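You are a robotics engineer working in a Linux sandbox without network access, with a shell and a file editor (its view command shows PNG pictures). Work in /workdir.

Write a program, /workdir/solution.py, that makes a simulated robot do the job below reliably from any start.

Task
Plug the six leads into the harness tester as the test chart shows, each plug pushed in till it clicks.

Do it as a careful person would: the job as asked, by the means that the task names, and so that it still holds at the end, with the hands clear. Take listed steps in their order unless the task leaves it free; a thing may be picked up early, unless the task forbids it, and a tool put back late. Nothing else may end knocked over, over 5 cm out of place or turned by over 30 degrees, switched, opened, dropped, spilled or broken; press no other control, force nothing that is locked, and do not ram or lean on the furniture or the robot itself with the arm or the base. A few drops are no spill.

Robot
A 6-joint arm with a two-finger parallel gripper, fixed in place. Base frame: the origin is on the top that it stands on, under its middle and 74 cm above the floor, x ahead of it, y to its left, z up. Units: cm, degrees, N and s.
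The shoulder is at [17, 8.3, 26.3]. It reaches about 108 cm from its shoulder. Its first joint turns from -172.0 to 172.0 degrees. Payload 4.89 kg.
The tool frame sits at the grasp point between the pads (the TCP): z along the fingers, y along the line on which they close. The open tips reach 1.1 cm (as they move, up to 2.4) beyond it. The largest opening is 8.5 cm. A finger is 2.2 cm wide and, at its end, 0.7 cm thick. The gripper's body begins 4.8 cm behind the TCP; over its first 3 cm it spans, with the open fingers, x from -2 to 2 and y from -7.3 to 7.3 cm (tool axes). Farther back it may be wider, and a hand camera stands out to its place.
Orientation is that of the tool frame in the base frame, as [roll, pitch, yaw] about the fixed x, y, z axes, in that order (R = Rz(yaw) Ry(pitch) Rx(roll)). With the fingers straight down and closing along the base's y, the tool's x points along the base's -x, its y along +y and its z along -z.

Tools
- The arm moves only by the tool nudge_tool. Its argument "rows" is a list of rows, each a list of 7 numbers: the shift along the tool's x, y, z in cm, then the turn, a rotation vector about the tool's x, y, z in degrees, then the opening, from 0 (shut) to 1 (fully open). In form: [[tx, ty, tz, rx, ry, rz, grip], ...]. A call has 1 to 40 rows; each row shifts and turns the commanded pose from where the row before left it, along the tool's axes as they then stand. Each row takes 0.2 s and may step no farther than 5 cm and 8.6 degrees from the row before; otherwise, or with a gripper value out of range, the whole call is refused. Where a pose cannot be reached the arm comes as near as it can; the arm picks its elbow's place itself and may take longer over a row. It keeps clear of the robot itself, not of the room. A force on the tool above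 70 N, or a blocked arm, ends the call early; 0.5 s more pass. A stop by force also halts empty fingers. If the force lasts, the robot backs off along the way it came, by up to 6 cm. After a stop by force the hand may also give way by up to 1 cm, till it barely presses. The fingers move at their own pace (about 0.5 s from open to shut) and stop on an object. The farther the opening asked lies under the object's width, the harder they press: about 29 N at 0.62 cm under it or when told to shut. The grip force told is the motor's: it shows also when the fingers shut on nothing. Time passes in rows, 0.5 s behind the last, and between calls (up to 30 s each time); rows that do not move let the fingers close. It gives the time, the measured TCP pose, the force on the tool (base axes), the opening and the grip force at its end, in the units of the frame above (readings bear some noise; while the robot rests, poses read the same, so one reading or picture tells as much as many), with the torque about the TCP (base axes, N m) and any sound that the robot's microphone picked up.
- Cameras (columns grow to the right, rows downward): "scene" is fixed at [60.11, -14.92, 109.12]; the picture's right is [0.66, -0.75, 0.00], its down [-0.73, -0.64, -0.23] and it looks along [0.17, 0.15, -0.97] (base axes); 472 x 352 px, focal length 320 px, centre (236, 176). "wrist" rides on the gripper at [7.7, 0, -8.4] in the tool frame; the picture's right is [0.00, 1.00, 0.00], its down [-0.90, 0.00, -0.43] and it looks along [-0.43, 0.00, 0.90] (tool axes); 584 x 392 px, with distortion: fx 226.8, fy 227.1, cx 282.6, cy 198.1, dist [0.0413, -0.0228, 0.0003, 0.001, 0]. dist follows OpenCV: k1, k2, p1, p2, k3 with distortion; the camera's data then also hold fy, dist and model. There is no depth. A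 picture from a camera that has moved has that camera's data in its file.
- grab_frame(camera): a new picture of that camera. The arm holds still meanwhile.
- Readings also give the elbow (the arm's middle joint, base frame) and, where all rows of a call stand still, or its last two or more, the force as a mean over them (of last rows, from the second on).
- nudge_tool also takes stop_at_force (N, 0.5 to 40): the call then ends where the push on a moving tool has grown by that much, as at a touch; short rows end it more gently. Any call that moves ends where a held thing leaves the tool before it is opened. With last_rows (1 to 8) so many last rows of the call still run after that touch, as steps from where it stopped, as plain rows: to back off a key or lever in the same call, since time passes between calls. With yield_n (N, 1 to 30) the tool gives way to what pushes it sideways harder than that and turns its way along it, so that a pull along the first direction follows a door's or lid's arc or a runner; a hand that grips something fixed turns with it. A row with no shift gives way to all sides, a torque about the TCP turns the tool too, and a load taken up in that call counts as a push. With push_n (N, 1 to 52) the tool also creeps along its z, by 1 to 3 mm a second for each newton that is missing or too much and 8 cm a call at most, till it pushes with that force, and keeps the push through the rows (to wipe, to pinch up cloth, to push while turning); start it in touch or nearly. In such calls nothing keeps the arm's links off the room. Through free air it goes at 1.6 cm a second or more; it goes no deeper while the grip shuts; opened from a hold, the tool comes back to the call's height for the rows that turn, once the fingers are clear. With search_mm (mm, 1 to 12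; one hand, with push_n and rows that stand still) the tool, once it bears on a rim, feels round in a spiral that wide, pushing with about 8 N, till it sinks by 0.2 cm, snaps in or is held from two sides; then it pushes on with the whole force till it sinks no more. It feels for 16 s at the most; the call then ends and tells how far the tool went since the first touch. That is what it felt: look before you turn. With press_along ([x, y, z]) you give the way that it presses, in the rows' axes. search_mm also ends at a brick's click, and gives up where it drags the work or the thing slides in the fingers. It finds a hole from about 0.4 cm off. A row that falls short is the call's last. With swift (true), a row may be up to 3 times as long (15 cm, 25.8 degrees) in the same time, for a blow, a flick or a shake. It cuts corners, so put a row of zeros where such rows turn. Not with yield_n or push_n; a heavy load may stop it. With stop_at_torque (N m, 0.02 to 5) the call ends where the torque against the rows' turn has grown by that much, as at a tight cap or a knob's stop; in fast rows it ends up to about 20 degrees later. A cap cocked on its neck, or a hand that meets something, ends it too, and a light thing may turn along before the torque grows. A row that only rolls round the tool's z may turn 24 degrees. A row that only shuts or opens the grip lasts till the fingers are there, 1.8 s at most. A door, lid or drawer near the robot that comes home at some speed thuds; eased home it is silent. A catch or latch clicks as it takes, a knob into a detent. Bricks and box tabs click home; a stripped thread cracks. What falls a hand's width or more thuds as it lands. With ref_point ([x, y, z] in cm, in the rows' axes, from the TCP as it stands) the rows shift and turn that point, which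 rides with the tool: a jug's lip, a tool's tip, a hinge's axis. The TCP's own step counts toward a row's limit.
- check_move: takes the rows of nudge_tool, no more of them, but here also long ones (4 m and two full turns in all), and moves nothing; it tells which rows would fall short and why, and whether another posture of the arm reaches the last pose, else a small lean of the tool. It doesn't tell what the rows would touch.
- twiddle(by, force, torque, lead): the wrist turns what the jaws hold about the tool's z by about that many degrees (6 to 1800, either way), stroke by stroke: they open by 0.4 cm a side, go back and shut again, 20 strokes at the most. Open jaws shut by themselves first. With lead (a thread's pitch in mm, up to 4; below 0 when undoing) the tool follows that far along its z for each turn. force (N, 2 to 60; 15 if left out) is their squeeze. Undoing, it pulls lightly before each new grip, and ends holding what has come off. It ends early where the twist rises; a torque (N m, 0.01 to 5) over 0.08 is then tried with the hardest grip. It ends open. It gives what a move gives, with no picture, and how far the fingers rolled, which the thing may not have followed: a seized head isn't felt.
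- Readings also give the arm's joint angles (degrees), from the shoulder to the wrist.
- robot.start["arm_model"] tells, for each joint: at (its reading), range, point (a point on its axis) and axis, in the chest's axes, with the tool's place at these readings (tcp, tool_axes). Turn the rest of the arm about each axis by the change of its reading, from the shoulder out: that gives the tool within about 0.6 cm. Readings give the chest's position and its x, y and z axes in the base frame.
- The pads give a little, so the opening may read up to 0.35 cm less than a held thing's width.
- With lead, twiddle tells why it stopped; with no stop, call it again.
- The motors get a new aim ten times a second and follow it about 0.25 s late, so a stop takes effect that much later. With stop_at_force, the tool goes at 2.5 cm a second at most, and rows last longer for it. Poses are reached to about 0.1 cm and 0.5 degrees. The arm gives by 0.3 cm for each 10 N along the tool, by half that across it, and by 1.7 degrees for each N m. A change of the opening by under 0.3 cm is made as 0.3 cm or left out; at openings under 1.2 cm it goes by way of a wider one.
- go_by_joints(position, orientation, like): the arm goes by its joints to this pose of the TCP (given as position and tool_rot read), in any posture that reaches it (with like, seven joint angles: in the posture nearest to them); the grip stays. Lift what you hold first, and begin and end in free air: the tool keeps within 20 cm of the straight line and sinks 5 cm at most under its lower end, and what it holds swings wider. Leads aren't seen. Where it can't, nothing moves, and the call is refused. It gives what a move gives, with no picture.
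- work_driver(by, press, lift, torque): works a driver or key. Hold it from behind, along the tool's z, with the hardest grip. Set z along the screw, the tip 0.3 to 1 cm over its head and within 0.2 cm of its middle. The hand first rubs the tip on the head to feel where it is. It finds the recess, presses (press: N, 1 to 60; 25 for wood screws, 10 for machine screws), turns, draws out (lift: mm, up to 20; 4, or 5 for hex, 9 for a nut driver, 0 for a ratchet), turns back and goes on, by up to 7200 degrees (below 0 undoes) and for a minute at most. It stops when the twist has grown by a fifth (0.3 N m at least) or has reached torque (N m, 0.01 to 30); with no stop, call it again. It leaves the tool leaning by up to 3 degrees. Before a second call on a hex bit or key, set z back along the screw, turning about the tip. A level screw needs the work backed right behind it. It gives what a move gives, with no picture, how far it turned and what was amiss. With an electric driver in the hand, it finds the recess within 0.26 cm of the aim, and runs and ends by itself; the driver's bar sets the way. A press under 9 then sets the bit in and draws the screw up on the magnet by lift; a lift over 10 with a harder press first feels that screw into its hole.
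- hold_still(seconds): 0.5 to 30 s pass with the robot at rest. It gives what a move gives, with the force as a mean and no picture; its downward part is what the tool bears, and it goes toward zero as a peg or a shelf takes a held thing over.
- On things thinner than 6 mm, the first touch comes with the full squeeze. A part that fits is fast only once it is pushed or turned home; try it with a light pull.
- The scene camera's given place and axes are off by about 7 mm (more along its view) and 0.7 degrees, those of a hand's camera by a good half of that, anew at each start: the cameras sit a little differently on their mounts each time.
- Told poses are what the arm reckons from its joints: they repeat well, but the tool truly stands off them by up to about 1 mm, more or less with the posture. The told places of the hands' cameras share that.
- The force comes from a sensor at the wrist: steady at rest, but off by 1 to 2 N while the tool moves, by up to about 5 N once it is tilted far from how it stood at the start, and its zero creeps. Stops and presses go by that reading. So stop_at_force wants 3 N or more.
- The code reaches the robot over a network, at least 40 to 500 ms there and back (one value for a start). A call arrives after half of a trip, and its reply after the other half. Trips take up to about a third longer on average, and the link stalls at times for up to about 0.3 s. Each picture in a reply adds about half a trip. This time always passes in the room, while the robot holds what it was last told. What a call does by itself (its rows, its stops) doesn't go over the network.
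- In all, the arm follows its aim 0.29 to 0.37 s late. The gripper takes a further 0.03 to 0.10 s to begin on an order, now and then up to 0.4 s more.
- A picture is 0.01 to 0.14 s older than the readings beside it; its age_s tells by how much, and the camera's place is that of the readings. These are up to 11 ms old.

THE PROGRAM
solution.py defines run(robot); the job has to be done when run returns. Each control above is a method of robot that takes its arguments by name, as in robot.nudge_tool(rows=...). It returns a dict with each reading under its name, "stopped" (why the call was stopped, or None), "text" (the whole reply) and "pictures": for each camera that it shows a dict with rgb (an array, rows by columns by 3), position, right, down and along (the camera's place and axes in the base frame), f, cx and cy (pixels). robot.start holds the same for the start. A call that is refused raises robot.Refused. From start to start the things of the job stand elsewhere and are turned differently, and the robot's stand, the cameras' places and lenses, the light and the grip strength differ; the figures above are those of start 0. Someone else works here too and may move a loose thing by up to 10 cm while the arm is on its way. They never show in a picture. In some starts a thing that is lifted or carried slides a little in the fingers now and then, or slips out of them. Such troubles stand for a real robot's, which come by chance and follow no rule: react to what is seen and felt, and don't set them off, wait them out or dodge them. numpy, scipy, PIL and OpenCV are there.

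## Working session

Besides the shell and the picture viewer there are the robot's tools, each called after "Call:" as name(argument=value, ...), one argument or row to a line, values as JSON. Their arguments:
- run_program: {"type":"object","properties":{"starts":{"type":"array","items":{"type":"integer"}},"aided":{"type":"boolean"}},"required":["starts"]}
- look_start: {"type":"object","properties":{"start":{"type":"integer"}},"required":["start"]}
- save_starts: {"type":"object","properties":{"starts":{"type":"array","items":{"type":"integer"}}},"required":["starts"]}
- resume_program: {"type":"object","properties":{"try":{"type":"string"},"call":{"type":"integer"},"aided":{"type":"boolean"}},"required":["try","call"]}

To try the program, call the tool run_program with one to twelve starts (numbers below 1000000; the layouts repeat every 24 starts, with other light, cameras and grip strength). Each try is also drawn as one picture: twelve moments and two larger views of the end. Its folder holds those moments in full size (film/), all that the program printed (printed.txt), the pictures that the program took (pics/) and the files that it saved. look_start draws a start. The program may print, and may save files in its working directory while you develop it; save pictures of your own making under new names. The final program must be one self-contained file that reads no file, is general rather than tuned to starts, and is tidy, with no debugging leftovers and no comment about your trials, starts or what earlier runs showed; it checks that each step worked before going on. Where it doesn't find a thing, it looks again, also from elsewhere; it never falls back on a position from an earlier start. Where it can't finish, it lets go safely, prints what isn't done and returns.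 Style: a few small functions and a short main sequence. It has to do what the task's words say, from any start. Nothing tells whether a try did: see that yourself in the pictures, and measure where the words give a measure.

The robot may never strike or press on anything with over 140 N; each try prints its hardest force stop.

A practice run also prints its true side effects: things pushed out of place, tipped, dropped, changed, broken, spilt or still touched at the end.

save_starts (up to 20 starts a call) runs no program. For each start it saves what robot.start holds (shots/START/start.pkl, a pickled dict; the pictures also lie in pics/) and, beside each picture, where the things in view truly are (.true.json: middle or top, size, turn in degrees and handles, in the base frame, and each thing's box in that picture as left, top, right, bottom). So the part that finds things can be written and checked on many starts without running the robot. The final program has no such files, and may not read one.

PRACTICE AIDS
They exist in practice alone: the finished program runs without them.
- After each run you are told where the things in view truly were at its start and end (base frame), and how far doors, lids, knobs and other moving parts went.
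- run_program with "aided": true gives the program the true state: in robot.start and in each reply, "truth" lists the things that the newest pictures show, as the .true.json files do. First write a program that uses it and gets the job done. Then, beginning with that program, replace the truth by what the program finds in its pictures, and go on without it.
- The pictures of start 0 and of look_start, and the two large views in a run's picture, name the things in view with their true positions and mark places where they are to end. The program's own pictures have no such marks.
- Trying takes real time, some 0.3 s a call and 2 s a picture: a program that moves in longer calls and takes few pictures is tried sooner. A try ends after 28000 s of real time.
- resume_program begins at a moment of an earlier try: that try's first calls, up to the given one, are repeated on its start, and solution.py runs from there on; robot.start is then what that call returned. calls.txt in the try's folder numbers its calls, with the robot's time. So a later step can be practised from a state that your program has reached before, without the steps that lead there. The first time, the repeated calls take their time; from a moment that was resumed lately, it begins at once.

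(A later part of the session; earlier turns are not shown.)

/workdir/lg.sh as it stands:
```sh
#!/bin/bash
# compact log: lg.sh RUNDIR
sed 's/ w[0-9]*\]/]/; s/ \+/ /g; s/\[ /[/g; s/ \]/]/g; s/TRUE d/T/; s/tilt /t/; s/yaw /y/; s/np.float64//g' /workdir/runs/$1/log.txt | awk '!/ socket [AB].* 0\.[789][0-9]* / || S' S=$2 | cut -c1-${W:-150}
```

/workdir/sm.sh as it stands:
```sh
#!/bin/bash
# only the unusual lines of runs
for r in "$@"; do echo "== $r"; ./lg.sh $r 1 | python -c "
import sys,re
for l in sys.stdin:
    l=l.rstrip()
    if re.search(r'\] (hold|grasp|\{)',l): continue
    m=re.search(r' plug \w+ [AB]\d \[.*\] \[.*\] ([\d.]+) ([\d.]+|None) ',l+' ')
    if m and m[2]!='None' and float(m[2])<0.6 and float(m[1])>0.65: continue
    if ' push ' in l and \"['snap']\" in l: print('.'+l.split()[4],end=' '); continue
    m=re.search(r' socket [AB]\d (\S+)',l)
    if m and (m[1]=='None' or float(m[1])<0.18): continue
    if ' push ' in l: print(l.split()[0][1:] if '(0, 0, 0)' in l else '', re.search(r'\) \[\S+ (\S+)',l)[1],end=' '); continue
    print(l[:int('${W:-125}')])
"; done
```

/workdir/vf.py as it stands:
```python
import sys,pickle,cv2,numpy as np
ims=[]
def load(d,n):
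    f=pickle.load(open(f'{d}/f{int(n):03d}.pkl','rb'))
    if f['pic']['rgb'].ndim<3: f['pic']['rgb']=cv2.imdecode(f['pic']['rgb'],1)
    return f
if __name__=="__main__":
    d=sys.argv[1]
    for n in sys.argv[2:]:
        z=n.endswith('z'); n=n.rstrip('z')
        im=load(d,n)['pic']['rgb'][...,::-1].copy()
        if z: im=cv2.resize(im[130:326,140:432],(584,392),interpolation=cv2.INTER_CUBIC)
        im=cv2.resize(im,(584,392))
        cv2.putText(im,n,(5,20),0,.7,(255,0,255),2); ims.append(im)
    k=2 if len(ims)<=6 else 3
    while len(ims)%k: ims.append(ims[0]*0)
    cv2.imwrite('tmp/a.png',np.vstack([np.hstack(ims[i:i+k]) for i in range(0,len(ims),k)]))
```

```bash
cd /workdir && W=140 ./sm.sh 023_start2 | head -90
```

```text
== 023_start2
[c27 f10 t39] STEP A5
.A5 [c50 f18 t92] STEP A4
.A4 [c73 f26 t147] STEP B5 aside
[c87 f31 t176] TROUBLE the white plug is not square in the fingers
[c109 f39 t212] lay down [-23.4 -13.5 0.8] [77. 0. 0.] -35
[c119 f42 t238] STEP A1
.A1 [c143 f50 t300] STEP B6 aside
[c158 f56 t328] TROUBLE the orange plug is not in its place between the fingers
[c171 f61 t350] plug orange B6 [3.1 -11.65 0.8] [-56.1 0. 0.] 0.84 0.7 T[-0.07 -0.02 0.] y-56 t89 z [0.0, 1.7]
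[c181 f64 t368] lay down [-1.4 -23.7 0.8] [-84. 0. 0.] 0
[c191 f67 t396] STEP A6
.A6 [c215 f75 t457] STEP B2 aside
[c230 f81 t483] lay down [-16.7 -24.6 0.8] [-98. 0. 0.] 0
[c240 f84 t515] STEP B3
.B3 [c263 f92 t564] STEP B5
[c275 f96 t586] ['heard: pop']
.B5 [c301 f107 t647] STEP A1
[c325 f119 t690] plug red A1 [22.09 -3.04 2.21] [-63.1 0. -38.2] 0.76 None T[0.03 -0.1 -0.01] y-151 t35 z [-0.2, 4.7]
[c329 f121 t697] pull red 4.68 3.11 [5.9 -12.2 2.5] [150. 0. 5.] lift 0.7 to [18.8 -7.5 0.8] [-73. 0. 0.]
[c332 f121 t708] TROUBLE the fingers came down on something
[c348 f128 t734] plug red A1 [16.97 -7.92 1.07] [-112.5 -0. -5.8] 0.85 None T[-0.05 -0.02 -0.07] y-112 t80 z [-0.2, 2.2]
[c358 f133 t747] plug red A1 [16.99 -7.9 1.03] [-112.5 0. -5.7] 0.85 None T[-0.06 -0.05 -0.03] y-112 t80 z [-0.2, 2.2]
[c368 f138 t760] plug red A1 [16.97 -7.93 1.03] [-112.5 -0. -6.] 0.85 None T[-0.04 -0.01 -0.03] y-112 t80 z [-0.2, 2.2]
[c378 f143 t774] plug red B2 [13.29 -14.47 0.8] [-158.5 0. 0.] 0.81 None T[-0.05 -0.08 0.4] y20 t89 z [-0.1, 2.5]
[c382 f145 t781] pull red 2.57 0.6 [4.7 -14.9 2.5] [109. 0. 5.] lift 0.7 to [-1.6 -17.6 0.8] [154. 0. 0.]
[c386 f145 t793] pinch 0.36
c413 0.05 c415 -0.05 c417 -0.08 c419 0.01 c421 0.15 c423 -0.01 c425 -0.02 [c425 f154 t890] failed the plug did not enter B2
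[c426 f154 t892] lay down [17.5 -10. 0.8] [-81. 0. 0.] 0
[c430 f154 t907] TROUBLE the plug did not enter B2
c456 0.31  0.38  0.3 c460 -0.03 c462 0.39 .B2 [c471 f167 t995] STEP A1
[c481 f172 t1012] plug red A1 [2.04 -11.95 0.8] [63.4 0. 0.] 0.53 0.51 T[-0.11 -0.12 0.2] y63 t90 z [0.0, 2.0]
[c486 f172 t1026] TROUBLE the red plug is not square in the fingers
[c501 f178 t1050] plug red A1 [2.49 -10.1 1.29] [44.2 0. -17.3] 0.79 0.95 T[-0.06 -0.06 0.11] y40 t72 z [-0.3, 3.2]
[c511 f181 t1070] failed the red plug lies on its side or edge
[c511 f181 t1070] lay down [-2.9 -11.8 0.8] [64. 0. 0.] 0
[c512 f181 t1077] lay down [18.4 -8.5 0.8] [2. 0. 0.] 0
[c513 f181 t1077] ['heard: pop']
[c513 f181 t1082] lay down [2.5 -10.1 1.3] [44. 0. -17.] 0
[c517 f181 t1094] TROUBLE the red plug lies on its side or edge
[c530 f187 t1109] socket A6 0.29 T[-0.18 -0.45 0.05] y-3 t88 z [3.8, 5.5]
[c536 f190 t1116] socket B5 0.32 T[-0.38 -0.42 -0.05] y-8 t90 z [3.8, 5.4]
[c541 f190 t1128] tamp B5 [] p[20.29 -4.86 6.47] a
[c553 f192 t1149] tamp A6 [] p[-3.51 -4.86 6.03] a
[c566 f197 t1168] STEP A4 aside
[c580 f202 t1198] TROUBLE the white plug is not square in the fingers
[c602 f210 t1231] TROUBLE the white plug is not in its place between the fingers
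[c619 f217 t1257] pull white 1.79 0.67 [-8. -8.8 2.7] [35. 0. 25.] lift 0.7 to [-14.1 -9.1 0.8] [26. 0. 0.]
[c623 f217 t1266] pinch 0.56
[c623 f217 t1266] TROUBLE the white cable was not pinched alone
[c645 f225 t1301] lay down [-12.6 -9.1 0.8] [54. 0. 0.] 35
[c655 f228 t1328] STEP A1 aside
[c679 f240 t1374] plug red A1 [1.75 -9.31 1.3] [47.1 0. -21.6] 0.62 0.31 T[-0.02 -0.15 0.2] y42 t67 z [-0.4, 3.4]
[c687 f242 t1389] TROUBLE the red plug is not square in the fingers
[c718 f256 t1446] plug red A1 [1.64 -8.82 0.8] [73.6 0. 0.] 0.49 0.5 T[-0.01 -0.34 0.7] y50 t67 z [-0.4, 3.5]
[c727 f259 t1461] lay down [-1.3 -18.7 0.8] [95. 0. 0.] 0
[c737 f262 t1489] STEP B6
[c743 f265 t1499] plug orange B6 [10.77 -18.84 0.8] [-148.6 0. 0.] 0.71 None T[-0.13 -0.01 0.3] y-60 t86 z [-0.1, 2.2]
[c747 f267 t1505] pull orange 2.82 1.91 [3.6 -12.2 2.7] [124. 0. 25.] lift 0.7 to [3.5 -26.2 0.8] [176. 0. 0.]
[c752 f267 t1518] pinch 0.36
[c753 f267 t1520] pull stopped p[3.13 -13.32 3.47] a[114.3 -0.2 24.5] F[0.5 -0.8 1.] T[0.32 -0.2 -0.04] w0.36 []
[c763 f270 t1538] plug orange B6 [9.91 -18.77 0.8] [-157. 0. 0.] 0.74 None T[-0.07 0.02 0.2] y-67 t87 z [0.0, 2.1]
[c767 f272 t1543] pull orange 6.02 5.13 [-0. -15.8 2.5] [-62. 0. 45.] lift 0.7 to [5. -26.3 0.8] [175. 0. 0.]
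[c770 f272 t1552] TROUBLE the fingers came down on something
[c782 f277 t1570] plug orange B6 [9.85 -18.67 0.8] [-160.2 0. 0.] 0.76 None T[-0.1 -0.08 0.2] y-69 t88 z [0.0, 2.0]
[c786 f279 t1576] pull orange 5.06 4.11 [2.4 -13.9 2.7] [123. 0. 25.] lift 0.7 to [4.5 -25.9 0.8] [172. 0. 0.]
[c790 f279 t1588] pinch 0.41
[c791 f279 t1591] pull stopped p[2. -14.78 3.25] a[116.3 0.1 24.6] F[-0.1 -0.9 -0.2] T[0.3 -0.19 0.02] w0.41 []
[c801 f282 t1607] plug orange B6 [9.07 -18.04 1.14] [-162.6 0. -5.3] 0.77 None T[-0.03 -0.01 -0.04] y-72 t83 z [-0.1, 2.3]
[c805 f284 t1613] pull orange 3.06 1.84 [6. -11.7 2.5] [58. 0. 5.] lift 0.7 to [-2.1 -24.2 0.8] [156. 0. 0.]
[c808 f284 t1622] TROUBLE the fingers came down on something
[c820 f289 t1642] plug orange B6 [9.47 -17.96 0.8] [-159.8 0. 0.] 0.73 None T[-0.13 0.01 0.2] y-87 t88 z [0.0, 2.1]
[c824 f291 t1648] pull orange 5.69 4.67 [2.8 -13. 2.7] [111. 0. 25.] lift 0.7 to [4.2 -25.2 0.8] [172. 0. 0.]
[c827 f291 t1658] TROUBLE the fingers came down on something
[c839 f296 t1678] plug orange B6 [9.39 -17.82 0.8] [-157.4 0. 0.] 0.73 None T[-0.04 -0.03 0.2] y-73 t89 z [0.0, 1.9]
[c843 f298 t1684] pull orange 3.71 2.91 [-1. -16.7 2.7] [-62. 0. 25.] lift 0.7 to [4.4 -25.3 0.8] [174. 0. 0.]
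[c846 f298 t1693] TROUBLE the fingers came down on something
[c858 f303 t1711] plug orange B6 [9.27 -17.58 0.8] [-159.6 0. 0.] 0.74 None T[-0.12 -0.08 0.2] y-104 t89 z [0.0, 2.0]
[c862 f305 t1717] pull orange 1.81 0.77 [5.3 -10.9 2.5] [64. 0. 5.] lift 0.7 to [-1.6 -24.3 0.8] [159. 0. 0.]
[c867 f305 t1729] pinch 0.32
[c868 f305 t1732] pull stopped p[3.69 -12.64 3.28] a[51.8 -0.1 4.9] F[0.5 -0.3 1.2] T[0.22 -0.19 0.05] w0.32 []
[c884 f311 t1758] plug orange B6 [10.44 -16.87 1.03] [-146.3 21.5 -1.6] 0.81 None T[0. -0.08 0.07] y-145 t90 z [-0.1, 2.3]
[c888 f313 t1764] pull orange 1.77 0.75 [3.9 -11.2 2.5] [111. 0. 5.] lift 0.7 to [-2. -25.2 0.8] [167. 0. 0.]
[c893 f313 t1777] pinch 0.32
[c894 f313 t1780] pull stopped p[2.22 -12.6 3.31] a[97.2 -0.1 4.7] F[0.3 0.2 1.3] T[0.1 -0.18 0.03] w0.32 []
[c904 f316 t1798] plug orange B6 [11.22 -15.21 0.8] [-128.5 0. 0.] 0.83 None T[-0.08 -0.04 0.4] y-127 t88 z [-0.1, 2.4]
[c914 f321 t1815] STEP A1
[c938 f333 t1861] plug red A1 [-1.01 -13.1 0.8] [90.1 0. 0.] 0.64 0.93 T[-0.05 -0.07 0.2] y-180 t93 z [-0.1, 2.1]
[c942 f335 t1868] pull red 4.27 3.31 [2.8 -12.9 2.7] [111. 0. 25.] lift 0.7 to [-1. -23.1 0.8] [126. 0. 0.]
[c947 f335 t1880] pinch 0.36
```

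```bash
cd /workdir && W=140 ./sm.sh 023_start4 | head -90
```

```text
== 023_start4
[c27 f10 t36] STEP B1
.B1 [c51 f18 t100] STEP A6
.A6 [c75 f26 t154] STEP B6
[c85 f29 t174] TROUBLE the orange plug is not square in the fingers
.B6 [c120 f41 t247] STEP A1
[c126 f44 t259] plug red A1 [2.26 -15.12 0.8] [35.6 0. 0.] 0.75 0.72 T[0.12 0.05 0.] y35 t90 z [0.0, 1.6]
.A1 [c145 f49 t310] STEP B2
.B2 [c168 f57 t358] STEP B3
.B3 [c191 f65 t407] STEP A3
[c197 f68 t417] plug yellow A3 [29. -2.13 0.8] [-19.4 0. 0.] 0.9 None T[0.07 -0.01 0.] y-19 t90 z [0.0, 1.6]
[c201 f70 t422] pull yellow 0.74 0.29 [26.2 -9.5 2.7] [-23. 0. 25.] lift 4.0 to [24.7 -21.8 0.8] [-29. 0. 0.]
[c205 f70 t432] pinch 0.37
.A3 [c233 f78 t510] STEP A5
[c239 f81 t520] plug orange A5 [-1.54 -17.63 0.8] [46.5 0. 0.] 0.8 0.74 T[0.13 -0.05 0.1] y47 t90 z [0.0, 1.8]
[c244 f81 t536] TROUBLE the orange plug is not square in the fingers
[c257 f86 t553] plug orange A5 [-0.85 -17.79 0.8] [46.2 0. 0.] 0.76 0.7 T[0.14 0.02 0.1] y46 t89 z [0.0, 1.8]
[c263 f87 t570] failed the orange plug lies on its side or edge
[c263 f87 t570] lay down [15.3 -16. 0.8] [4. 0. 0.] 0
[c264 f87 t576] lay down [13.6 -17.8 0.8] [11. 0. 0.] 0
[c265 f87 t578] lay down [-0.6 -18.1 0.8] [46. 0. 0.] 0
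[c268 f87 t583] TROUBLE the orange plug lies on its side or edge
[c289 f95 t620] TROUBLE the orange plug is not in its place between the fingers
[c309 f101 t657] ['heard: pop']
[c310 f102 t669] failed the orange plug is not in its place between the fingers
[c312 f102 t673] TROUBLE the orange plug is not in its place between the fingers
[c337 f114 t699] STEP A6 aside
[c343 f117 t710] plug black A6 [8.21 -7.23 0.8] [-32.9 -17.6 -1.7] 0.63 None T[-0.03 -0.03 0.2] y-61 t90 z [0.0, 1.9]
[c353 f122 t724] plug black A6 [8.2 -7.24 0.8] [-33.3 -17.4 -0.1] 0.66 None
[c363 f127 t737] plug black A6 [8.19 -7.23 0.8] [-32.7 -17.5 -2.] 0.64 None
[c373 f132 t749] plug black A6 [8.19 -7.23 0.8] [-33. -15.5 -1.7] 0.63 1.04
[c381 f134 t764] TROUBLE the black plug is not square in the fingers
[c394 f139 t781] plug black A6 [9. -6. 0.8] [-32.5 0. 0.] 0.54 0.92 T[-0.02 -0.07 0.2] y-34 t90 z [0.0, 1.9]
[c402 f141 t796] TROUBLE the black plug is not square in the fingers
[c417 f147 t820] plug black A6 [11.1 -5.56 1.11] [-41.9 -0. -1.3] 0.65 0.71 T[0.07 -0.1 -0.11] y46 t87 z [0.0, 2.1]
[c426 f150 t833] lay down [8.8 -9.9 0.8] [-28. 0. 0.] 35
[c427 f150 t837] lay down [-2.5 -15.3 0.8] [0. 0. 0.] 35
[c428 f150 t843] lay down [11.1 -5.5 1.1] [-28. 0. -1.] 35
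[c430 f150 t848] ['heard: pop']
[c438 f153 t866] STEP A5 aside
[c462 f165 t906] plug orange A5 [7.13 -17.25 0.8] [37. 0. 0.] 0.59 0.8 T[0.16 -0.02 0.] y38 t90 z [0.0, 1.6]
[c466 f167 t912] pull orange 0.78 0.33 [12.2 -19.7 2.5] [105. 0. 5.] lift 4.0 to [14.1 -18.2 0.8] [17. 0. 0.]
[c471 f167 t925] pinch 0.0
[c471 f167 t925] TROUBLE the orange cable was not pinched alone
[c498 f179 t960] STEP B3
[c506 f183 t974] plug black B3 [13.53 -31.18 0.8] [-139.6 0. 0.] 0.73 None T[-6.55 20.31 0.4] y173 t85 z [-0.1, 2.4]
[c510 f185 t981] pull black 1.28 0.16 [11.4 -29. 2.5] [52. 0. 5.] lift 0.7 to [-7.3 -26. 0.8] [179. 0. 0.]
[c514 f185 t991] pinch 0.69
[c514 f185 t991] TROUBLE the black cable was not pinched alone
[c533 f193 t1016] plug black B3 [13.59 -31.11 0.8] [-135.6 0. 0.] 0.75 None T[-6.61 20.24 0.3] y172 t86 z [-0.1, 2.4]
[c537 f195 t1023] pull black 0.94 0.13 [11.3 -29.1 2.5] [56. 0. 5.] lift 4.0 to [22.6 -18.8 0.8] [-89. 0. 0.]
[c541 f195 t1032] pinch 0.64
[c541 f195 t1032] TROUBLE the black cable was not pinched alone
[c558 f202 t1056] plug black B3 [13.78 -30.95 0.8] [-130.9 0. 0.] 0.77 None T[-6.8 20.08 0.3] y172 t86 z [-0.1, 2.4]
[c562 f204 t1062] pull black 0.85 0.19 [10.4 -28.7 2.5] [36. 0. 5.] lift 4.0 to [22. -21.5 0.8] [-89. 0. 0.]
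[c566 f204 t1072] pinch 0.32
c585 0.35 .B3 [c594 f212 t1144] STEP A5 aside
[c618 f224 t1185] plug orange A5 [7.21 -17.24 0.8] [40. 0. 0.] 0.49 0.82 T[0.08 -0.03 0.] y40 t90 z [0.0, 1.6]
[c622 f226 t1190] pull orange 0.57 0.27 [9.5 -19.6 2.5] [52. 0. 5.] lift 0.7 to [15.9 -19.8 0.8] [20. 0. 0.]
[c626 f226 t1202] pinch 0.69
[c626 f226 t1202] TROUBLE the orange cable was not pinched alone
[c657 f240 t1249] plug orange A5 [7.03 -17.32 0.8] [42. 0. 0.] 0.5 0.97 T[0.06 0.05 0.] y42 t90 z [0.0, 1.6]
[c666 f243 t1262] lay down [14.1 -17.7 0.8] [22. 0. 0.] 0
[c676 f246 t1285] STEP A4
[c700 f258 t1325] plug white A4 [-12.25 -14.88 0.8] [-35.2 0. 0.] 0.74 1.72 T[-0.06 0.08 0.] y-38 t90 z [0.0, 1.6]
[c704 f260 t1332] pull white 0.66 0.15 [-18.2 -22. 2.5] [-43. 0. 5.] lift 0.7 to [-23.3 -13.2 0.8] [0. 0. 0.]
[c708 f260 t1342] pinch 0.37
[c717 f263 t1357] plug white A4 [-18.62 -14.76 0.8] [-33. 0. 0.] 0.82 1.11 T[0.1 -0.04 0.] y-33 t90 z [0.0, 1.6]
.A4 [c735 f268 t1398] STEP A6
.A6 [c758 f276 t1448] STEP A2 aside
[c766 f280 t1464] plug blue A2 [-15.09 -8.78 4.] [12.9 0. 20.] 0.78 1.3 T[0.07 0.09 0.1] y23 t113 z [2.1, 6.1]
[c770 f282 t1470] pull blue 1.13 0.65 [-11.7 -18.1 2.5] [66. 0. 5.] lift 0.7 to [-24.3 -13.4 0.8] [48. 0. 0.]
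[c774 f282 t1480] pinch 0.37
[c783 f285 t1498] STEP B4
.B4 [c806 f293 t1552] STEP B5 aside
[c821 f299 t1574] lay down [-7. -10.3 0.8] [-4. 0. 0.] 0
[c831 f302 t1596] STEP B5 aside
[c837 f305 t1606] plug white B5 [-4.58 -7.43 1.15] [-18.2 -0. -14.3] 0.87 0.95 T[0.06 0.04 -0.05] y-19 t74 z [-0.3, 2.5]
[c841 f307 t1612] pull white 0.99 0.49 [-12.6 -21.9 2.5] [-59. 0. 5.] lift 0.7 to [-14.8 -22.5 0.8] [1. 0. 0.]
[c845 f307 t1622] pinch 0.37
[c846 f307 t1627] pull stopped p[-14.08 -27.15 3.24] a[-53.3 0.6 5.2] F[-0.1 1.1 -1.2] T[0.28 -0.12 -0.03] w0.37 []
[c856 f310 t1643] STEP B5 aside
[c862 f313 t1653] plug white B5 [-5.11 -10.06 1.61] [-19. -0. -11.] 0.93 0.62 T[0.09 -0.03 -0.01] y-18 t78 z [0.2, 3.0]
[c870 f315 t1668] TROUBLE the fingers ran into something
[c882 f320 t1684] plug white B5 [-5.05 -9.95 1.23] [-17.8 -0. -16.6] 0.87 0.64 T[0.03 -0.03 0.07] y-18 t72 z [-0.3, 2.9]
[c890 f322 t1700] TROUBLE the fingers ran into something
[c902 f327 t1716] plug white B5 [-4.92 -9.62 1.23] [-20.2 -0. -15.] 0.85 0.74 T[0.1 0.04 -0.03] y-20 t73 z [-0.3, 2.8]
[c906 f329 t1723] pull white 0.99 0.58 [-11.3 -23.2 2.5] [-11. 0. 5.] lift 0.7 to [-16.3 -18.8 0.8] [8. 0. 0.]
[c910 f329 t1732] pinch 0.32
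[c911 f329 t1736] pull stopped p[-12.94 -27.35 3.22] a[0.5 0.1 5.2] F[0.1 2. -1.4] T[0.18 -0.09 -0.03] w0.32 []Traceback (most recent call last):
  File "<string>", line 12, in <module>
    print(l[:int('140')])
    ~~~~~^^^^^^^^^^^^^^^^
BrokenPipeError: [Errno 32] Broken pipe
```

```bash
cd /workdir && nproc; free -g | head -2; for r in 023_start2 023_start3 023_start4; do tail -1 runs/$r/log.txt | cut -c1-80; ls -l --time-style=full-iso runs/$r/calib.pkl runs/$r/log.txt runs/$r/film.png | cut -c30-; done; W=170 ./lg.sh 023_start3 1 | sed -n '/c168/,/c230/p'
```

```text
2
               total        used        free      shared  buff/cache   available
Mem:               3           0           3           0           0           3
[c2373 f934 t4520 w3047] SEATED 10 ['red in A1', 'orange in B6']
317 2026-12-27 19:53:31.109841679 +0000 runs/023_start2/calib.pkl
465 1970-01-01 00:00:00.000000000 +0000 runs/023_start2/film.png
009 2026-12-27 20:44:00.992912705 +0000 runs/023_start2/log.txt
[c873 f325 t1666 w1211] SEATED 11 ['orange in B6']
317 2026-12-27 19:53:30.793048788 +0000 runs/023_start3/calib.pkl
472 1970-01-01 00:00:00.000000000 +0000 runs/023_start3/film.png
536 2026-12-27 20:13:25.292995144 +0000 runs/023_start3/log.txt
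[c2812 f1151 t4842 w3371] SEATED 9 ['red in B2', 'blue in A2', 'white in A4']
317 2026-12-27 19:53:31.253142465 +0000 runs/023_start4/calib.pkl
452 1970-01-01 00:00:00.000000000 +0000 runs/023_start4/film.png
644 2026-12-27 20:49:24.680032071 +0000 runs/023_start4/log.txt
[c168 f58 t342] {'blue': ([(-34, 1, -7), (-40, 1, -6)],), 'yellow': ([(32, -15, -11), (26, -14, -11)],), 'white': ([(-15, -16, -17), (-21, -14, -15)], 'orange'), 'orange'
[c168 f58 t342] STEP B6 
[c174 f61 t352] plug orange B6 [-4.85 -30.9 0.8] [-113.7 0. 0.] 0.81 1.01 T[0.01 -0.02 0.] y-114 t90 z [0.0, 1.6]
[c178 f63 t358] pull orange 0.7 0.31 [-10.4 -28.5 2.5] [70. 0. 5.] lift 0.7 to [-5.1 -25.3 0.8] [-94. 0. 0.]
[c182 f63 t369] pinch 0.36
[c191 f66 t386] plug orange B6 [-5. -25.62 0.8] [-91. 0. 0.] 0.85 0.25 T[-0.04 -0.01 0.] y-91 t90 z [0.0, 1.6]
[c195 f66 t396] grasp [-91. -0. 32.] 2.75 run-up 0 0.25 1.88
[c196 f67 t396] hold 1.88 slid 0.05 0.77 T[-0.03 -0.04 -0.01] y-91 t90 z [0.0, 1.6]
[c199 f68 t416] hold 1.88 slid -0.11 0.76 T[0.04 -0.2 -0.] y-5 t90 z [5.0, 6.7]
[c201 f68 t423] push B6 (0, 0, 0) [-0.06 0.23 -0.08] 1.88 [] True
[c203 f68 t428] push B6 (0, 0, 0) [-0.04 0.05 -0.15] 1.91 [] True
[c205 f68 t433] push B6 (0, 0, 0) [0.1 0.06 -0.08] 1.88 [] True
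[c207 f68 t438] push B6 (0, 0, 0) [-0.19 -0.07 0.07] 1.88 [] True
[c209 f68 t442] push B6 (0, 0, 0) [0.29 -0.02 -0.07] 1.88 [] True
[c211 f68 t448] push B6 (0, 0, 0) [-0. -0.08 -0.53] 1.88 [] True
[c213 f68 t453] push B6 (0, 0, 0) [-0.03 -0.08 0.45] 1.88 [] True
[c213 f68 t453] failed the plug did not enter B6
[c214 f68 t456] lay down [-2.5 -20.7 0.8] [-71. 0. 0.] 0
[c218 f68 t478] TROUBLE the plug did not enter B6
[c223 f70 t486] socket B6 None T[-32.25 -0.01 -0.05] y0 t90 z [3.8, 5.4]
[c229 f73 t493] plug orange B6 [-2.16 -19.89 1.14] [-70. 0. -9.2] 0.8 0.69 T[-0.08 -0.03 -0.04] y21 t82 z [-0.1, 2.4]
[c233 f73 t503] grasp [-70. 0. 22.8] 2.75 run-up 0 0.69 1.58
[c234 f74 t503] hold 1.58 slid -0.03 0.72 T[-0.09 -0.07 -0.12] y29 t83 z [-0.1, 2.4]
[c234 f74 t503] failed the orange plug lies on its side or edge
[c234 f74 t503] lay down [5.5 -11.8 0.8] [-50. 0. 0.] 35
[c238 f74 t520] TROUBLE the orange plug lies on its side or edge
[c243 f76 t527] socket B6 None T[-19.64 -10. -3.45] y82 t73 z [-0.3, 2.6]
[c249 f79 t534] plug orange B6 [4.79 -11.51 1.15] [-97.3 -0. -15.5] 0.85 0.95 T[0.07 0.09 0.05] y82 t73 z [-0.3, 2.6]
[c253 f79 t545] grasp [-83.3 0. 16.5] 3.31 run-up 0 0.95 0.33
[c253 f79 t545] TROUBLE the orange plug is not square in the fingers
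[c260 f81 t557] socket B6 None T[-17.24 -9.6 -3.65] y85 t80 z [-0.2, 2.2]
[c266 f84 t564] plug orange B6 [7.18 -11.03 0.96] [-93. -0. -6.7] 0.78 0.73 T[0.08 0.01 0.04] y85 t80 z [-0.2, 2.2]
[c270 f84 t576] grasp [-79. 0. 25.3] 3.31 run-up 0 0.73 0.33
[c270 f84 t576] TROUBLE the orange plug is not square in the fingers
[c277 f86 t587] socket B6 None T[-15.14 -9.1 -3.85] y89 t90 z [0.0, 1.6]
[c283 f89 t594] plug orange B6 [9.41 -10.49 0.8] [-90.9 0. 0.] 0.81 0.78 T[-0.05 -0.03 0.] y89 t90 z [0.0, 1.6]
[c287 f91 t600] pull orange 2.07 0.35 [6.3 -10.4 2.5] [85. 0. 5.] lift 4.0 to [-8.1 -7.7 0.8] [-81. 0. 0.]
[c291 f91 t610] pinch 0.82
[c291 f91 t610] TROUBLE the orange cable was not pinched alone
[c298 f93 t622] socket B6 None T[-15.84 -9.1 -3.85] y95 t90 z [0.0, 1.6]
[c304 f96 t629] plug orange B6 [8.73 -10.55 0.8] [-84.1 0. 0.] 0.83 0.43 T[-0.08 0.03 0.] y95 t90 z [0.0, 1.6]
[c308 f96 t639] grasp [-84.1 0. 32.] 2.75 run-up 0 0.43 1.91
[c309 f97 t639] hold 1.91 slid 0.01 0.76 T[-0.07 -0.06 0.01] y94 t90 z [0.0, 1.6]
[c311 f98 t651] hold 1.91 slid -0.11 0.77 T[0. -0.19 0.05] y175 t91 z [5.0, 6.8]
[c313 f98 t658] push B6 (0, 0, 0) [-0.07 0.21 -0.11] 1.91 [] True
[c315 f98 t663] push B6 (0, 0, 0) [0.12 -0.07 -0.39] 1.88 [] True
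[c317 f98 t668] push B6 (0, 0, 0) [0.02 -0.07 0.18] 1.88 [] True
[c319 f98 t673] push B6 (0, 0, 0) [-0.06 0.18 -0.07] 1.88 [] True
[c321 f98 t679] push B6 (0, 0, 0) [-0.08 0.17 -0.08] 1.88 [] True
[c323 f98 t684] push B6 (0, 0, 0) [0.19 -0.09 -0.48] 1.88 [] True
[c325 f98 t689] push B6 (0, 0, 0) [0.02 -0.09 0.45] 1.88 [] True
[c325 f98 t689] failed the plug did not enter B6
[c326 f98 t691] lay down [-6.5 -9.6 0.8] [-74. 0. 0.] 0
[c330 f98 t714] TROUBLE the plug did not enter B6
[c335 f100 t722] socket B6 None T[-30.54 -8.21 -3.65] y-32 t90 z [0.0, 1.9]
[c341 f103 t729] plug orange B6 [-5.99 -9.59 0.8] [-43.4 0. 0.] 0.76 0.56 T[-0.05 -0.04 0.2] y-32 t90 z [0.0, 1.9]
[c349 f105 t744] grasp [-43.4 0. 32.] 2.75 run-up 0 0.56 1.58
[c350 f106 t744] hold 1.58 slid -0.01 0.69 T[0.05 -0.08 0.19] y-68 t90 z [0.0, 1.9]
[c350 f106 t744] failed the orange plug lies on its side or edge
[c350 f106 t744] lay down [-5.9 -13.1 0.8] [-53. 0. 0.] 35
[c354 f106 t758] TROUBLE the orange plug lies on its side or edge
[c359 f108 t766] socket B6 None T[-32.25 -0.01 -0.05] y0 t90 z [3.8, 5.4]
[c365 f111 t773] plug orange B6 [-5.97 -11.58 1.15] [-44.5 0. -7.1] 0.78 0.76 T[-0.08 0.06 -0.05] y4 t84 z [-0.1, 2.4]
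[c369 f111 t783] grasp [-58.5 0. 24.9] 3.31 run-up 0 0.76 1.68
[c370 f112 t783] hold 1.68 slid 0.03 0.63 T[0.13 0.13 -0.01] y-20 t85 z [-0.1, 2.4]
[c373 f113 t802] hold 1.68 slid 0.01 0.7 T[-0.03 0.03 0.02] y-28 t92 z [4.9, 7.0]
[c375 f113 t808] push B6 (0, 0, 0) [0.08 -0.15 -0.09] 1.65 [] True
[c377 f113 t813] push B6 (0, 0, 0) [-0.07 -0.06 -0.23] 1.65 [] True
[c379 f113 t818] push B6 (0, 0, 0) [0.01 -0.09 0.18] 1.65 [] True
[c381 f113 t823] push B6 (0, 0, 0) [-0.21 0.01 -0.05] 1.65 [] True
[c383 f113 t828] push B6 (0, 0, 0) [0.21 0.04 -0.11] 1.58 [] True
[c385 f113 t833] push B6 (0, 0, 0) [0.04 -0. -0.52] 1.58 [] True
[c387 f113 t839] push B6 (0, 0, 0) [0.03 -0.06 0.46] 1.58 [] True
[c387 f113 t839] failed the plug did not enter B6
[c388 f113 t841] lay down [-5.1 -8.1 0.8] [-48. 0. 0.] 35
[c392 f113 t864] TROUBLE the plug did not enter B6
[c397 f115 t871] socket B6 None T[-30.35 -3.61 -3.35] y130 t73 z [-0.3, 2.9]
[c403 f118 t878] {'blue': ([(-34, 1, -7), (-40, 1, -6)],), 'yellow': ([(32, -15, -9), (26, -14, -11)],), 'white': ([(-22, -13, 9), (-1, -18, -44)],)}
[c403 f118 t878] STEP B5 
[c409 f121 t887] plug white B5 [-1.45 -17.89 0.8] [-42.1 0. 0.] 0.76 0.12 T[0. -0.03 0.] y-42 t90 z [0.0, 1.6]
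[c413 f121 t898] grasp [-42.1 0. 42.] 2.75 run-up 0 0.12 1.91
[c414 f122 t898] hold 1.91 slid 0.01 0.66 T[0.11 0.03 -0.07] y-43 t90 z [0.0, 1.6]
[c417 f123 t916] hold 1.91 slid 0.01 0.79 T[-0.02 0.07 0.02] y-1 t90 z [5.0, 6.6]
[c419 f123 t923] push B5 (0, 0, 0) [-0.05 0.79 -0.03] 1.91 ['snap'] True
[c427 f126 t934] {'blue': ([(-34, 1, -7), (-40, 1, -6)],), 'yellow': ([(32, -15, -9), (26, -14, -11)],), 'white': ([(-6, -19, 74)],)}
[c427 f126 t934] STEP A4 
[c433 f129 t942] plug white A4 [-5.8 -19.01 0.8] [76. 0. 0.] 0.86 0.05 T[-0.04 -0.01 0.] y76 t90 z [0.0, 1.6]
[c437 f129 t953] grasp [76. 0. 22.] 2.75 run-up 0 0.05 1.91
[c438 f130 t953] hold 1.91 slid 0.06 0.79 T[0.04 0. 0.03] y75 t91 z [0.0, 1.6]
[c440 f131 t963] hold 1.88 slid -0.07 0.79 T[-0.02 -0.09 -0.] y0 t90 z [5.0, 6.6]
[c442 f131 t970] push A4 (0, 0, 0) [-0.07 0.82 -0.08] 1.88 ['snap'] True
[c450 f134 t981] {'blue': ([(-34, 1, -7), (-40, 1, -6)],), 'yellow': ([(32, -15, -9), (26, -14, -11)],)}
[c450 f134 t981] STEP B1 
[c456 f137 t991] plug blue B1 [-34.11 0.65 0.8] [-6.8 0. 0.] 0.86 0.13 T[-0.04 0.01 0.] y-7 t90 z [0.0, 1.6]
[c460 f137 t1000] grasp [-6.8 0. 42.] 2.75 run-up 0 0.13 1.88
[c461 f138 t1000] hold 1.88 slid 0.01 0.78 T[0.02 0.04 0.01] y-7 t90 z [0.0, 1.6]
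[c464 f139 t1027] hold 1.88 slid 0.04 0.79 T[0.04 0.02 0.08] y0 t90 z [5.1, 6.7]
[c466 f139 t1033] push B1 (0, 0, 0) [-0.11 0.84 -0.12] 1.88 ['snap'] True
[c474 f142 t1045] {'blue': ([(-21, -15, 70)],), 'yellow': ([(31, -15, -11), (26, -14, -9)],)}
[c474 f142 t1045] STEP A2 
[c480 f145 t1053] plug blue A2 [-20.67 -14.78 0.8] [70.8 0. 0.] 0.87 0.04 T[-0.08 0.05 0.] y71 t90 z [0.0, 1.6]
[c484 f145 t1062] grasp [70.8 0. 22.] 2.75 run-up 0 0.04 1.91
[c485 f146 t1062] hold 1.91 slid -0.02 0.76 T[-0.04 0.05 -0.] y71 t90 z [0.0, 1.6]
[c487 f147 t1070] hold 1.91 slid 0.02 0.76 T[0.05 0.01 0.04] y0 t90 z [5.0, 6.7]
[c489 f147 t1077] push A2 (0, 0, 0) [-0.06 0.79 -0.05] 1.91 ['snap'] True
[c497 f150 t1088] {'yellow': ([(31, -15, -11), (26, -14, -11)],)}
[c497 f150 t1088] STEP A3 
[c503 f153 t1095] plug yellow A3 [25.94 -14.12 0.8] [-9.3 0. 0.] 0.89 0.26 T[0.01 0.01 0.] y-9 t90 z [0.0, 1.6]
[c507 f153 t1103] grasp [-23.3 0. 22.] 3.31 run-up 0 0.26 1.88
[c508 f154 t1103] hold 1.88 slid 0.1 0.73 T[0.13 0.17 -0.08] y-23 t90 z [0.0, 1.6]
[c511 f155 t1129] hold 1.88 slid 0.08 0.8 T[0.08 0.05 -0.09] y0 t90 z [4.9, 6.5]
[c513 f155 t1136] push A3 (0, 0, 0) [-0.07 0.81 0.03] 1.88 ['snap'] True
[c521 f158 t1147] {'yellow': ([(10, -21, -87)],)}
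[c521 f158 t1147] STEP B4 
[c527 f161 t1155] plug yellow B4 [10.38 -20.84 0.8] [-86.7 0. 0.] 0.88 0.11 T[-0.02 0.02 0.] y-87 t90 z [0.0, 1.6]
[c531 f161 t1165] grasp [-86.7 0. 22.] 2.75 run-up 0 0.11 1.88
[c532 f162 t1165] hold 1.88 slid 0.05 0.78 T[0.01 -0.05 0.09] y-87 t90 z [0.0, 1.6]
[c534 f163 t1176] hold 1.91 slid -0.14 0.8 T[0.01 -0.13 0.06] y0 t90 z [5.1, 6.8]
[c536 f163 t1182] push B4 (0, 0, 0) [-0.06 0.78 -0.12] 1.91 ['snap'] True
[c542 f165 t1191] socket A1 0.02 T[-0.05 -0.01 -0.05] y0 t90 z [3.8, 5.4]
[c542 f165 t1191] socket A2 0.08 T[-0.05 -0.01 -0.05] y0 t90 z [3.8, 5.4]
[c544 f166 t1192] socket A3 0.08 T[-0.05 -0.01 -0.05] y0 t90 z [3.8, 5.4]
[c544 f166 t1192] socket A4 0.08 T[-0.05 -0.01 -0.05] y0 t90 z [3.8, 5.4]
[c546 f167 t1194] socket A5 0.08 T[-0.05 -0.01 -0.05] y0 t90 z [3.8, 5.4]
[c546 f167 t1194] socket A6 -0.01 
[c548 f168 t1196] socket B1 0.05 T[-0.05 -0. -0.05] y0 t90 z [3.8, 5.4]
[c548 f168 t1196] socket B2 0.05 T[-0.05 -0. -0.05] y0 t90 z [3.8, 5.4]
[c550 f169 t1198] socket B3 -0.01 
[c550 f169 t1198] socket B4 0.08 T[-0.05 0. -0.05] y0 t89 z [3.8, 5.5]
[c552 f170 t1200] socket B5 0.08 T[-0.05 0. -0.05] y0 t90 z [3.8, 5.4]
[c552 f170 t1200] socket B6 None T[-31.65 -2.11 -3.55] y44 t90 z [-0.1, 2.3]
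[c558 f173 t1208] {'orange': ([(-7, -3, 40)], 'white', 'yellow')}
[c558 f173 t1208] STEP B6 
[c564 f176 t1216] plug orange B6 [-7.14 -3.56 1.2] [44.6 0. 1.7] 0.72 None T[-0.01 0.03 -0.1] y44 t90 z [-0.1, 2.3]
[c568 f178 t1222] pull orange 1.95 0.51 [-4.4 -6.9 2.5] [24. 0. 45.] lift 4.0 to [-8.9 -8.9 0.8] [64. 0. 0.]
[c572 f178 t1231] pinch 0.33
[c573 f178 t1233] pull stopped p[-4.44 -6.84 4.45] a[23.6 0.1 44.9] F[2.7 1.5 -1.7] T[0.05 0.18 0.16] w0.33 []
[c589 f184 t1256] plug orange B6 [-6.13 -2.6 0.8] [26.6 0. 0.] 0.66 None T[-0.11 -0.13 0.3] y28 t90 z [0.0, 2.3]
[c605 f192 t1280] plug orange B6 [-6.13 -2.56 0.8] [26.2 0. 0.] 0.65 None T[-0.11 -0.16 0.3] y28 t90 z [0.0, 2.3]
[c621 f200 t1303] plug orange B6 [-6.13 -2.59 0.8] [26.3 0. 0.] 0.66 None T[-0.12 -0.14 0.3] y28 t90 z [0.0, 2.3]
[c637 f208 t1327] plug orange B6 [-6.13 -2.6 0.8] [26.7 0. 0.] 0.67 None T[-0.12 -0.12 0.3] y28 t90 z [0.0, 2.3]
[c653 f216 t1350] plug orange B6 [-6.12 -2.56 0.8] [26. 0. 0.] 0.66 None T[-0.13 -0.16 0.3] y28 t90 z [0.0, 2.3]
[c669 f224 t1373] plug orange B6 [-6.16 -2.57 0.8] [26.3 0. 0.] 0.65 None T[-0.09 -0.15 0.3] y28 t90 z [0.0, 2.3]
[c679 f229 t1387] plug orange B6 [-6.16 -2.58 0.8] [26.4 0. 0.] 0.65 None T[-0.09 -0.15 0.3] y28 t90 z [0.0, 2.3]
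[c695 f237 t1410] plug orange B6 [-6.16 -2.58 0.8] [26.1 0. 0.] 0.67 None T[-0.09 -0.14 0.3] y28 t90 z [0.0, 2.3]
[c703 f241 t1422] socket A1 0.02 T[-0.05 -0.01 -0.05] y0 t90 z [3.8, 5.4]
[c703 f241 t1422] socket A2 0.05 T[-0.05 -0.01 -0.05] y0 t90 z [3.8, 5.4]
[c705 f242 t1424] socket A3 0.08 T[-0.05 -0.01 -0.05] y0 t90 z [3.8, 5.4]
[c705 f242 t1424] socket A4 0.08 T[-0.05 -0.01 -0.05] y0 t90 z [3.8, 5.4]
[c707 f243 t1426] socket A5 0.08 T[-0.05 -0.01 -0.05] y0 t91 z [3.8, 5.4]
[c707 f243 t1426] socket A6 0.08 
[c709 f244 t1427] socket B1 0.05 T[-0.05 -0. -0.05] y0 t90 z [3.8, 5.4]
[c709 f244 t1427] socket B2 0.05 T[-0.05 -0. -0.05] y0 t90 z [3.8, 5.4]
[c711 f245 t1429] socket B3 -0.01 
[c711 f245 t1429] socket B4 0.08 T[-0.05 0. -0.05] y0 t89 z [3.8, 5.5]
[c713 f246 t1431] socket B5 0.08 T[-0.05 0. -0.05] y0 t90 z [3.8, 5.4]
[c713 f246 t1431] socket B6 None T[-30.75 -1.31 -3.55] y28 t90 z [0.0, 2.3]
[c719 f249 t1439] {'orange': ([(-6, -3, 31)], 'red', 'yellow', 'blue', 'white', 'black')}
[c719 f249 t1439] STEP B6 
[c731 f255 t1459] plug orange B6 [-6.15 -2.58 0.8] [26.5 0. 0.] 0.67 None T[-0.1 -0.15 0.3] y28 t90 z [0.0, 2.3]
[c747 f263 t1483] plug orange B6 [-6.15 -2.59 0.8] [26.4 0. 0.] 0.67 None T[-0.1 -0.14 0.3] y28 t90 z [0.0, 2.3]
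[c763 f271 t1506] plug orange B6 [-6.14 -2.59 0.8] [26.4 0. 0.] 0.67 None T[-0.1 -0.14 0.3] y28 t90 z [0.0, 2.3]
[c779 f279 t1529] plug orange B6 [-6.14 -2.59 0.8] [26.3 0. 0.] 0.67 None T[-0.11 -0.13 0.3] y28 t90 z [0.0, 2.3]
[c795 f287 t1554] plug orange B6 [-6.14 -2.59 0.8] [26.4 0. 0.] 0.66 None T[-0.1 -0.14 0.3] y28 t90 z [0.0, 2.3]
[c811 f295 t1580] plug orange B6 [-6.12 -2.58 0.8] [25.9 0. 0.] 0.65 None T[-0.13 -0.15 0.3] y28 t90 z [0.0, 2.3]
[c827 f303 t1604] plug orange B6 [-6.18 -2.57 0.8] [26.5 0. 0.] 0.67 None T[-0.07 -0.16 0.3] y28 t90 z [0.0, 2.3]
[c843 f311 t1628] plug orange B6 [-6.13 -2.57 0.8] [26.3 0. 0.] 0.67 None T[-0.11 -0.16 0.3] y28 t90 z [0.0, 2.3]
[c853 f316 t1641] plug orange B6 [-6.13 -2.58 0.8] [25.9 0. 0.] 0.65 None T[-0.12 -0.15 0.3] y28 t90 z [0.0, 2.3]
[c861 f320 t1653] socket A1 0.02 T[-0.05 -0.01 -0.05] y0 t90 z [3.8, 5.4]
[c861 f320 t1653] socket A2 0.05 T[-0.05 -0.01 -0.05] y0 t90 z [3.8, 5.4]
[c863 f321 t1654] socket A3 0.11 T[-0.05 -0.01 -0.05] y0 t90 z [3.8, 5.4]
[c863 f321 t1654] socket A4 0.08 T[-0.05 -0.01 -0.05] y0 t90 z [3.8, 5.4]
[c865 f322 t1656] socket A5 0.08 T[-0.05 -0.01 -0.05] y0 t91 z [3.8, 5.4]
[c865 f322 t1656] socket A6 0.08 
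[c867 f323 t1658] socket B1 0.08 T[-0.05 -0. -0.05] y0 t90 z [3.8, 5.4]
[c867 f323 t1658] socket B2 0.05 T[-0.05 -0. -0.05] y0 t90 z [3.8, 5.4]
[c869 f324 t1660] socket B3 -0.01 
[c869 f324 t1660] socket B4 0.08 T[-0.05 0. -0.05] y0 t89 z [3.8, 5.5]
[c871 f325 t1661] socket B5 0.08 T[-0.05 0. -0.05] y0 t90 z [3.8, 5.4]
[c871 f325 t1661] socket B6 None T[-30.75 -1.31 -3.55] y28 t90 z [0.0, 2.3]
[c873 f325 t1666] SEATED 11 ['orange in B6']
```

```bash
cd /workdir && python vf.py runs/023_start3 9 25 41 57 67z 68z
```

```text
(no output)
```

View /workdir/tmp/a.png

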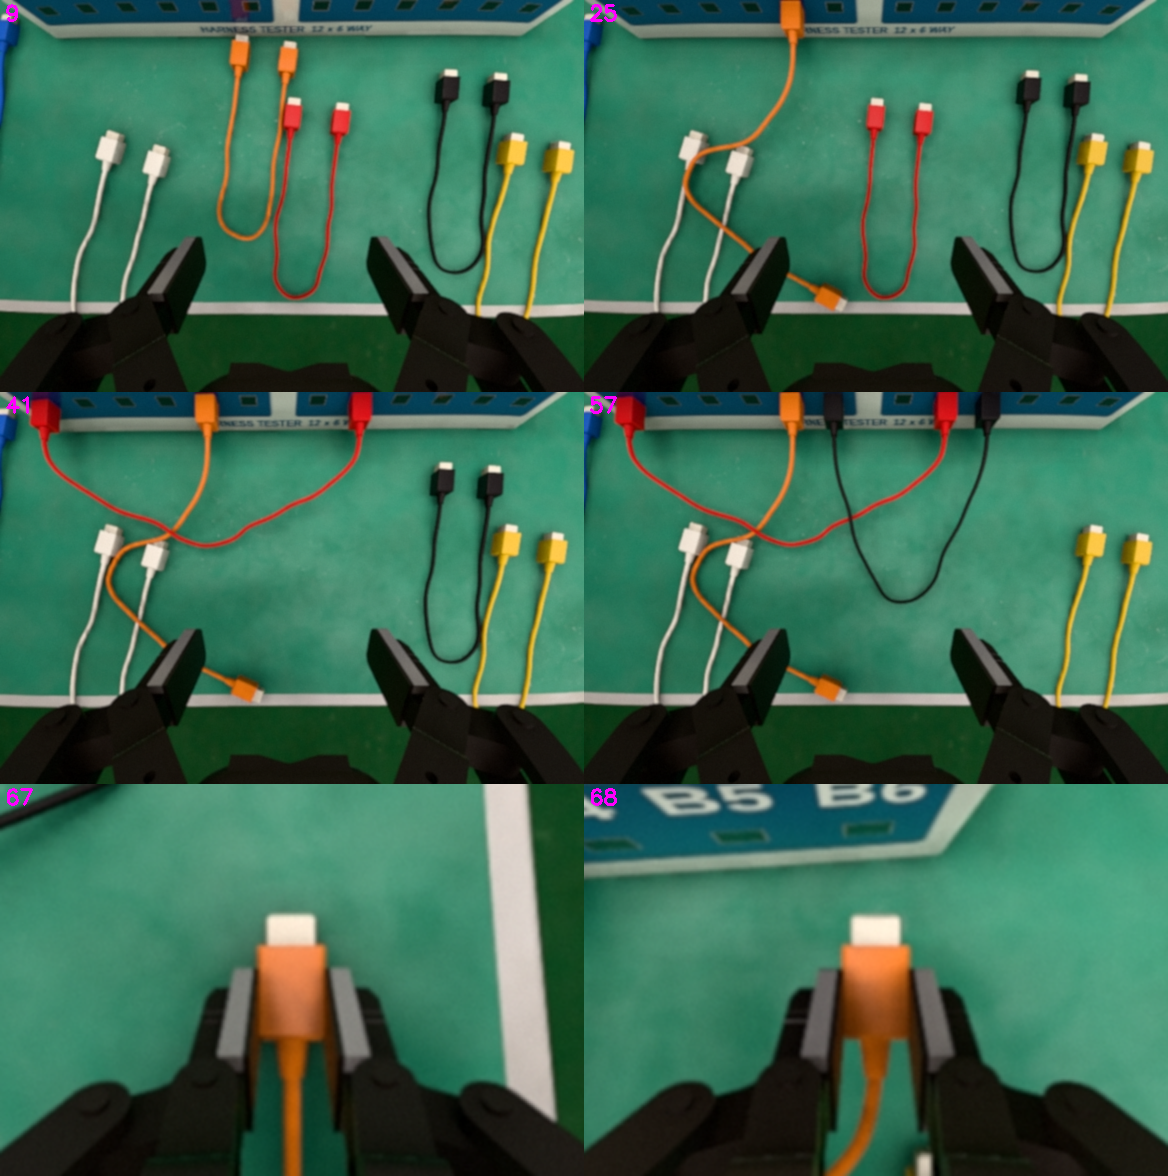

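```bash
cd /workdir && python vf.py runs/023_start2 9 17 25 41 49 66 74 83 91 95 106 110
```

```text
(no output)
```

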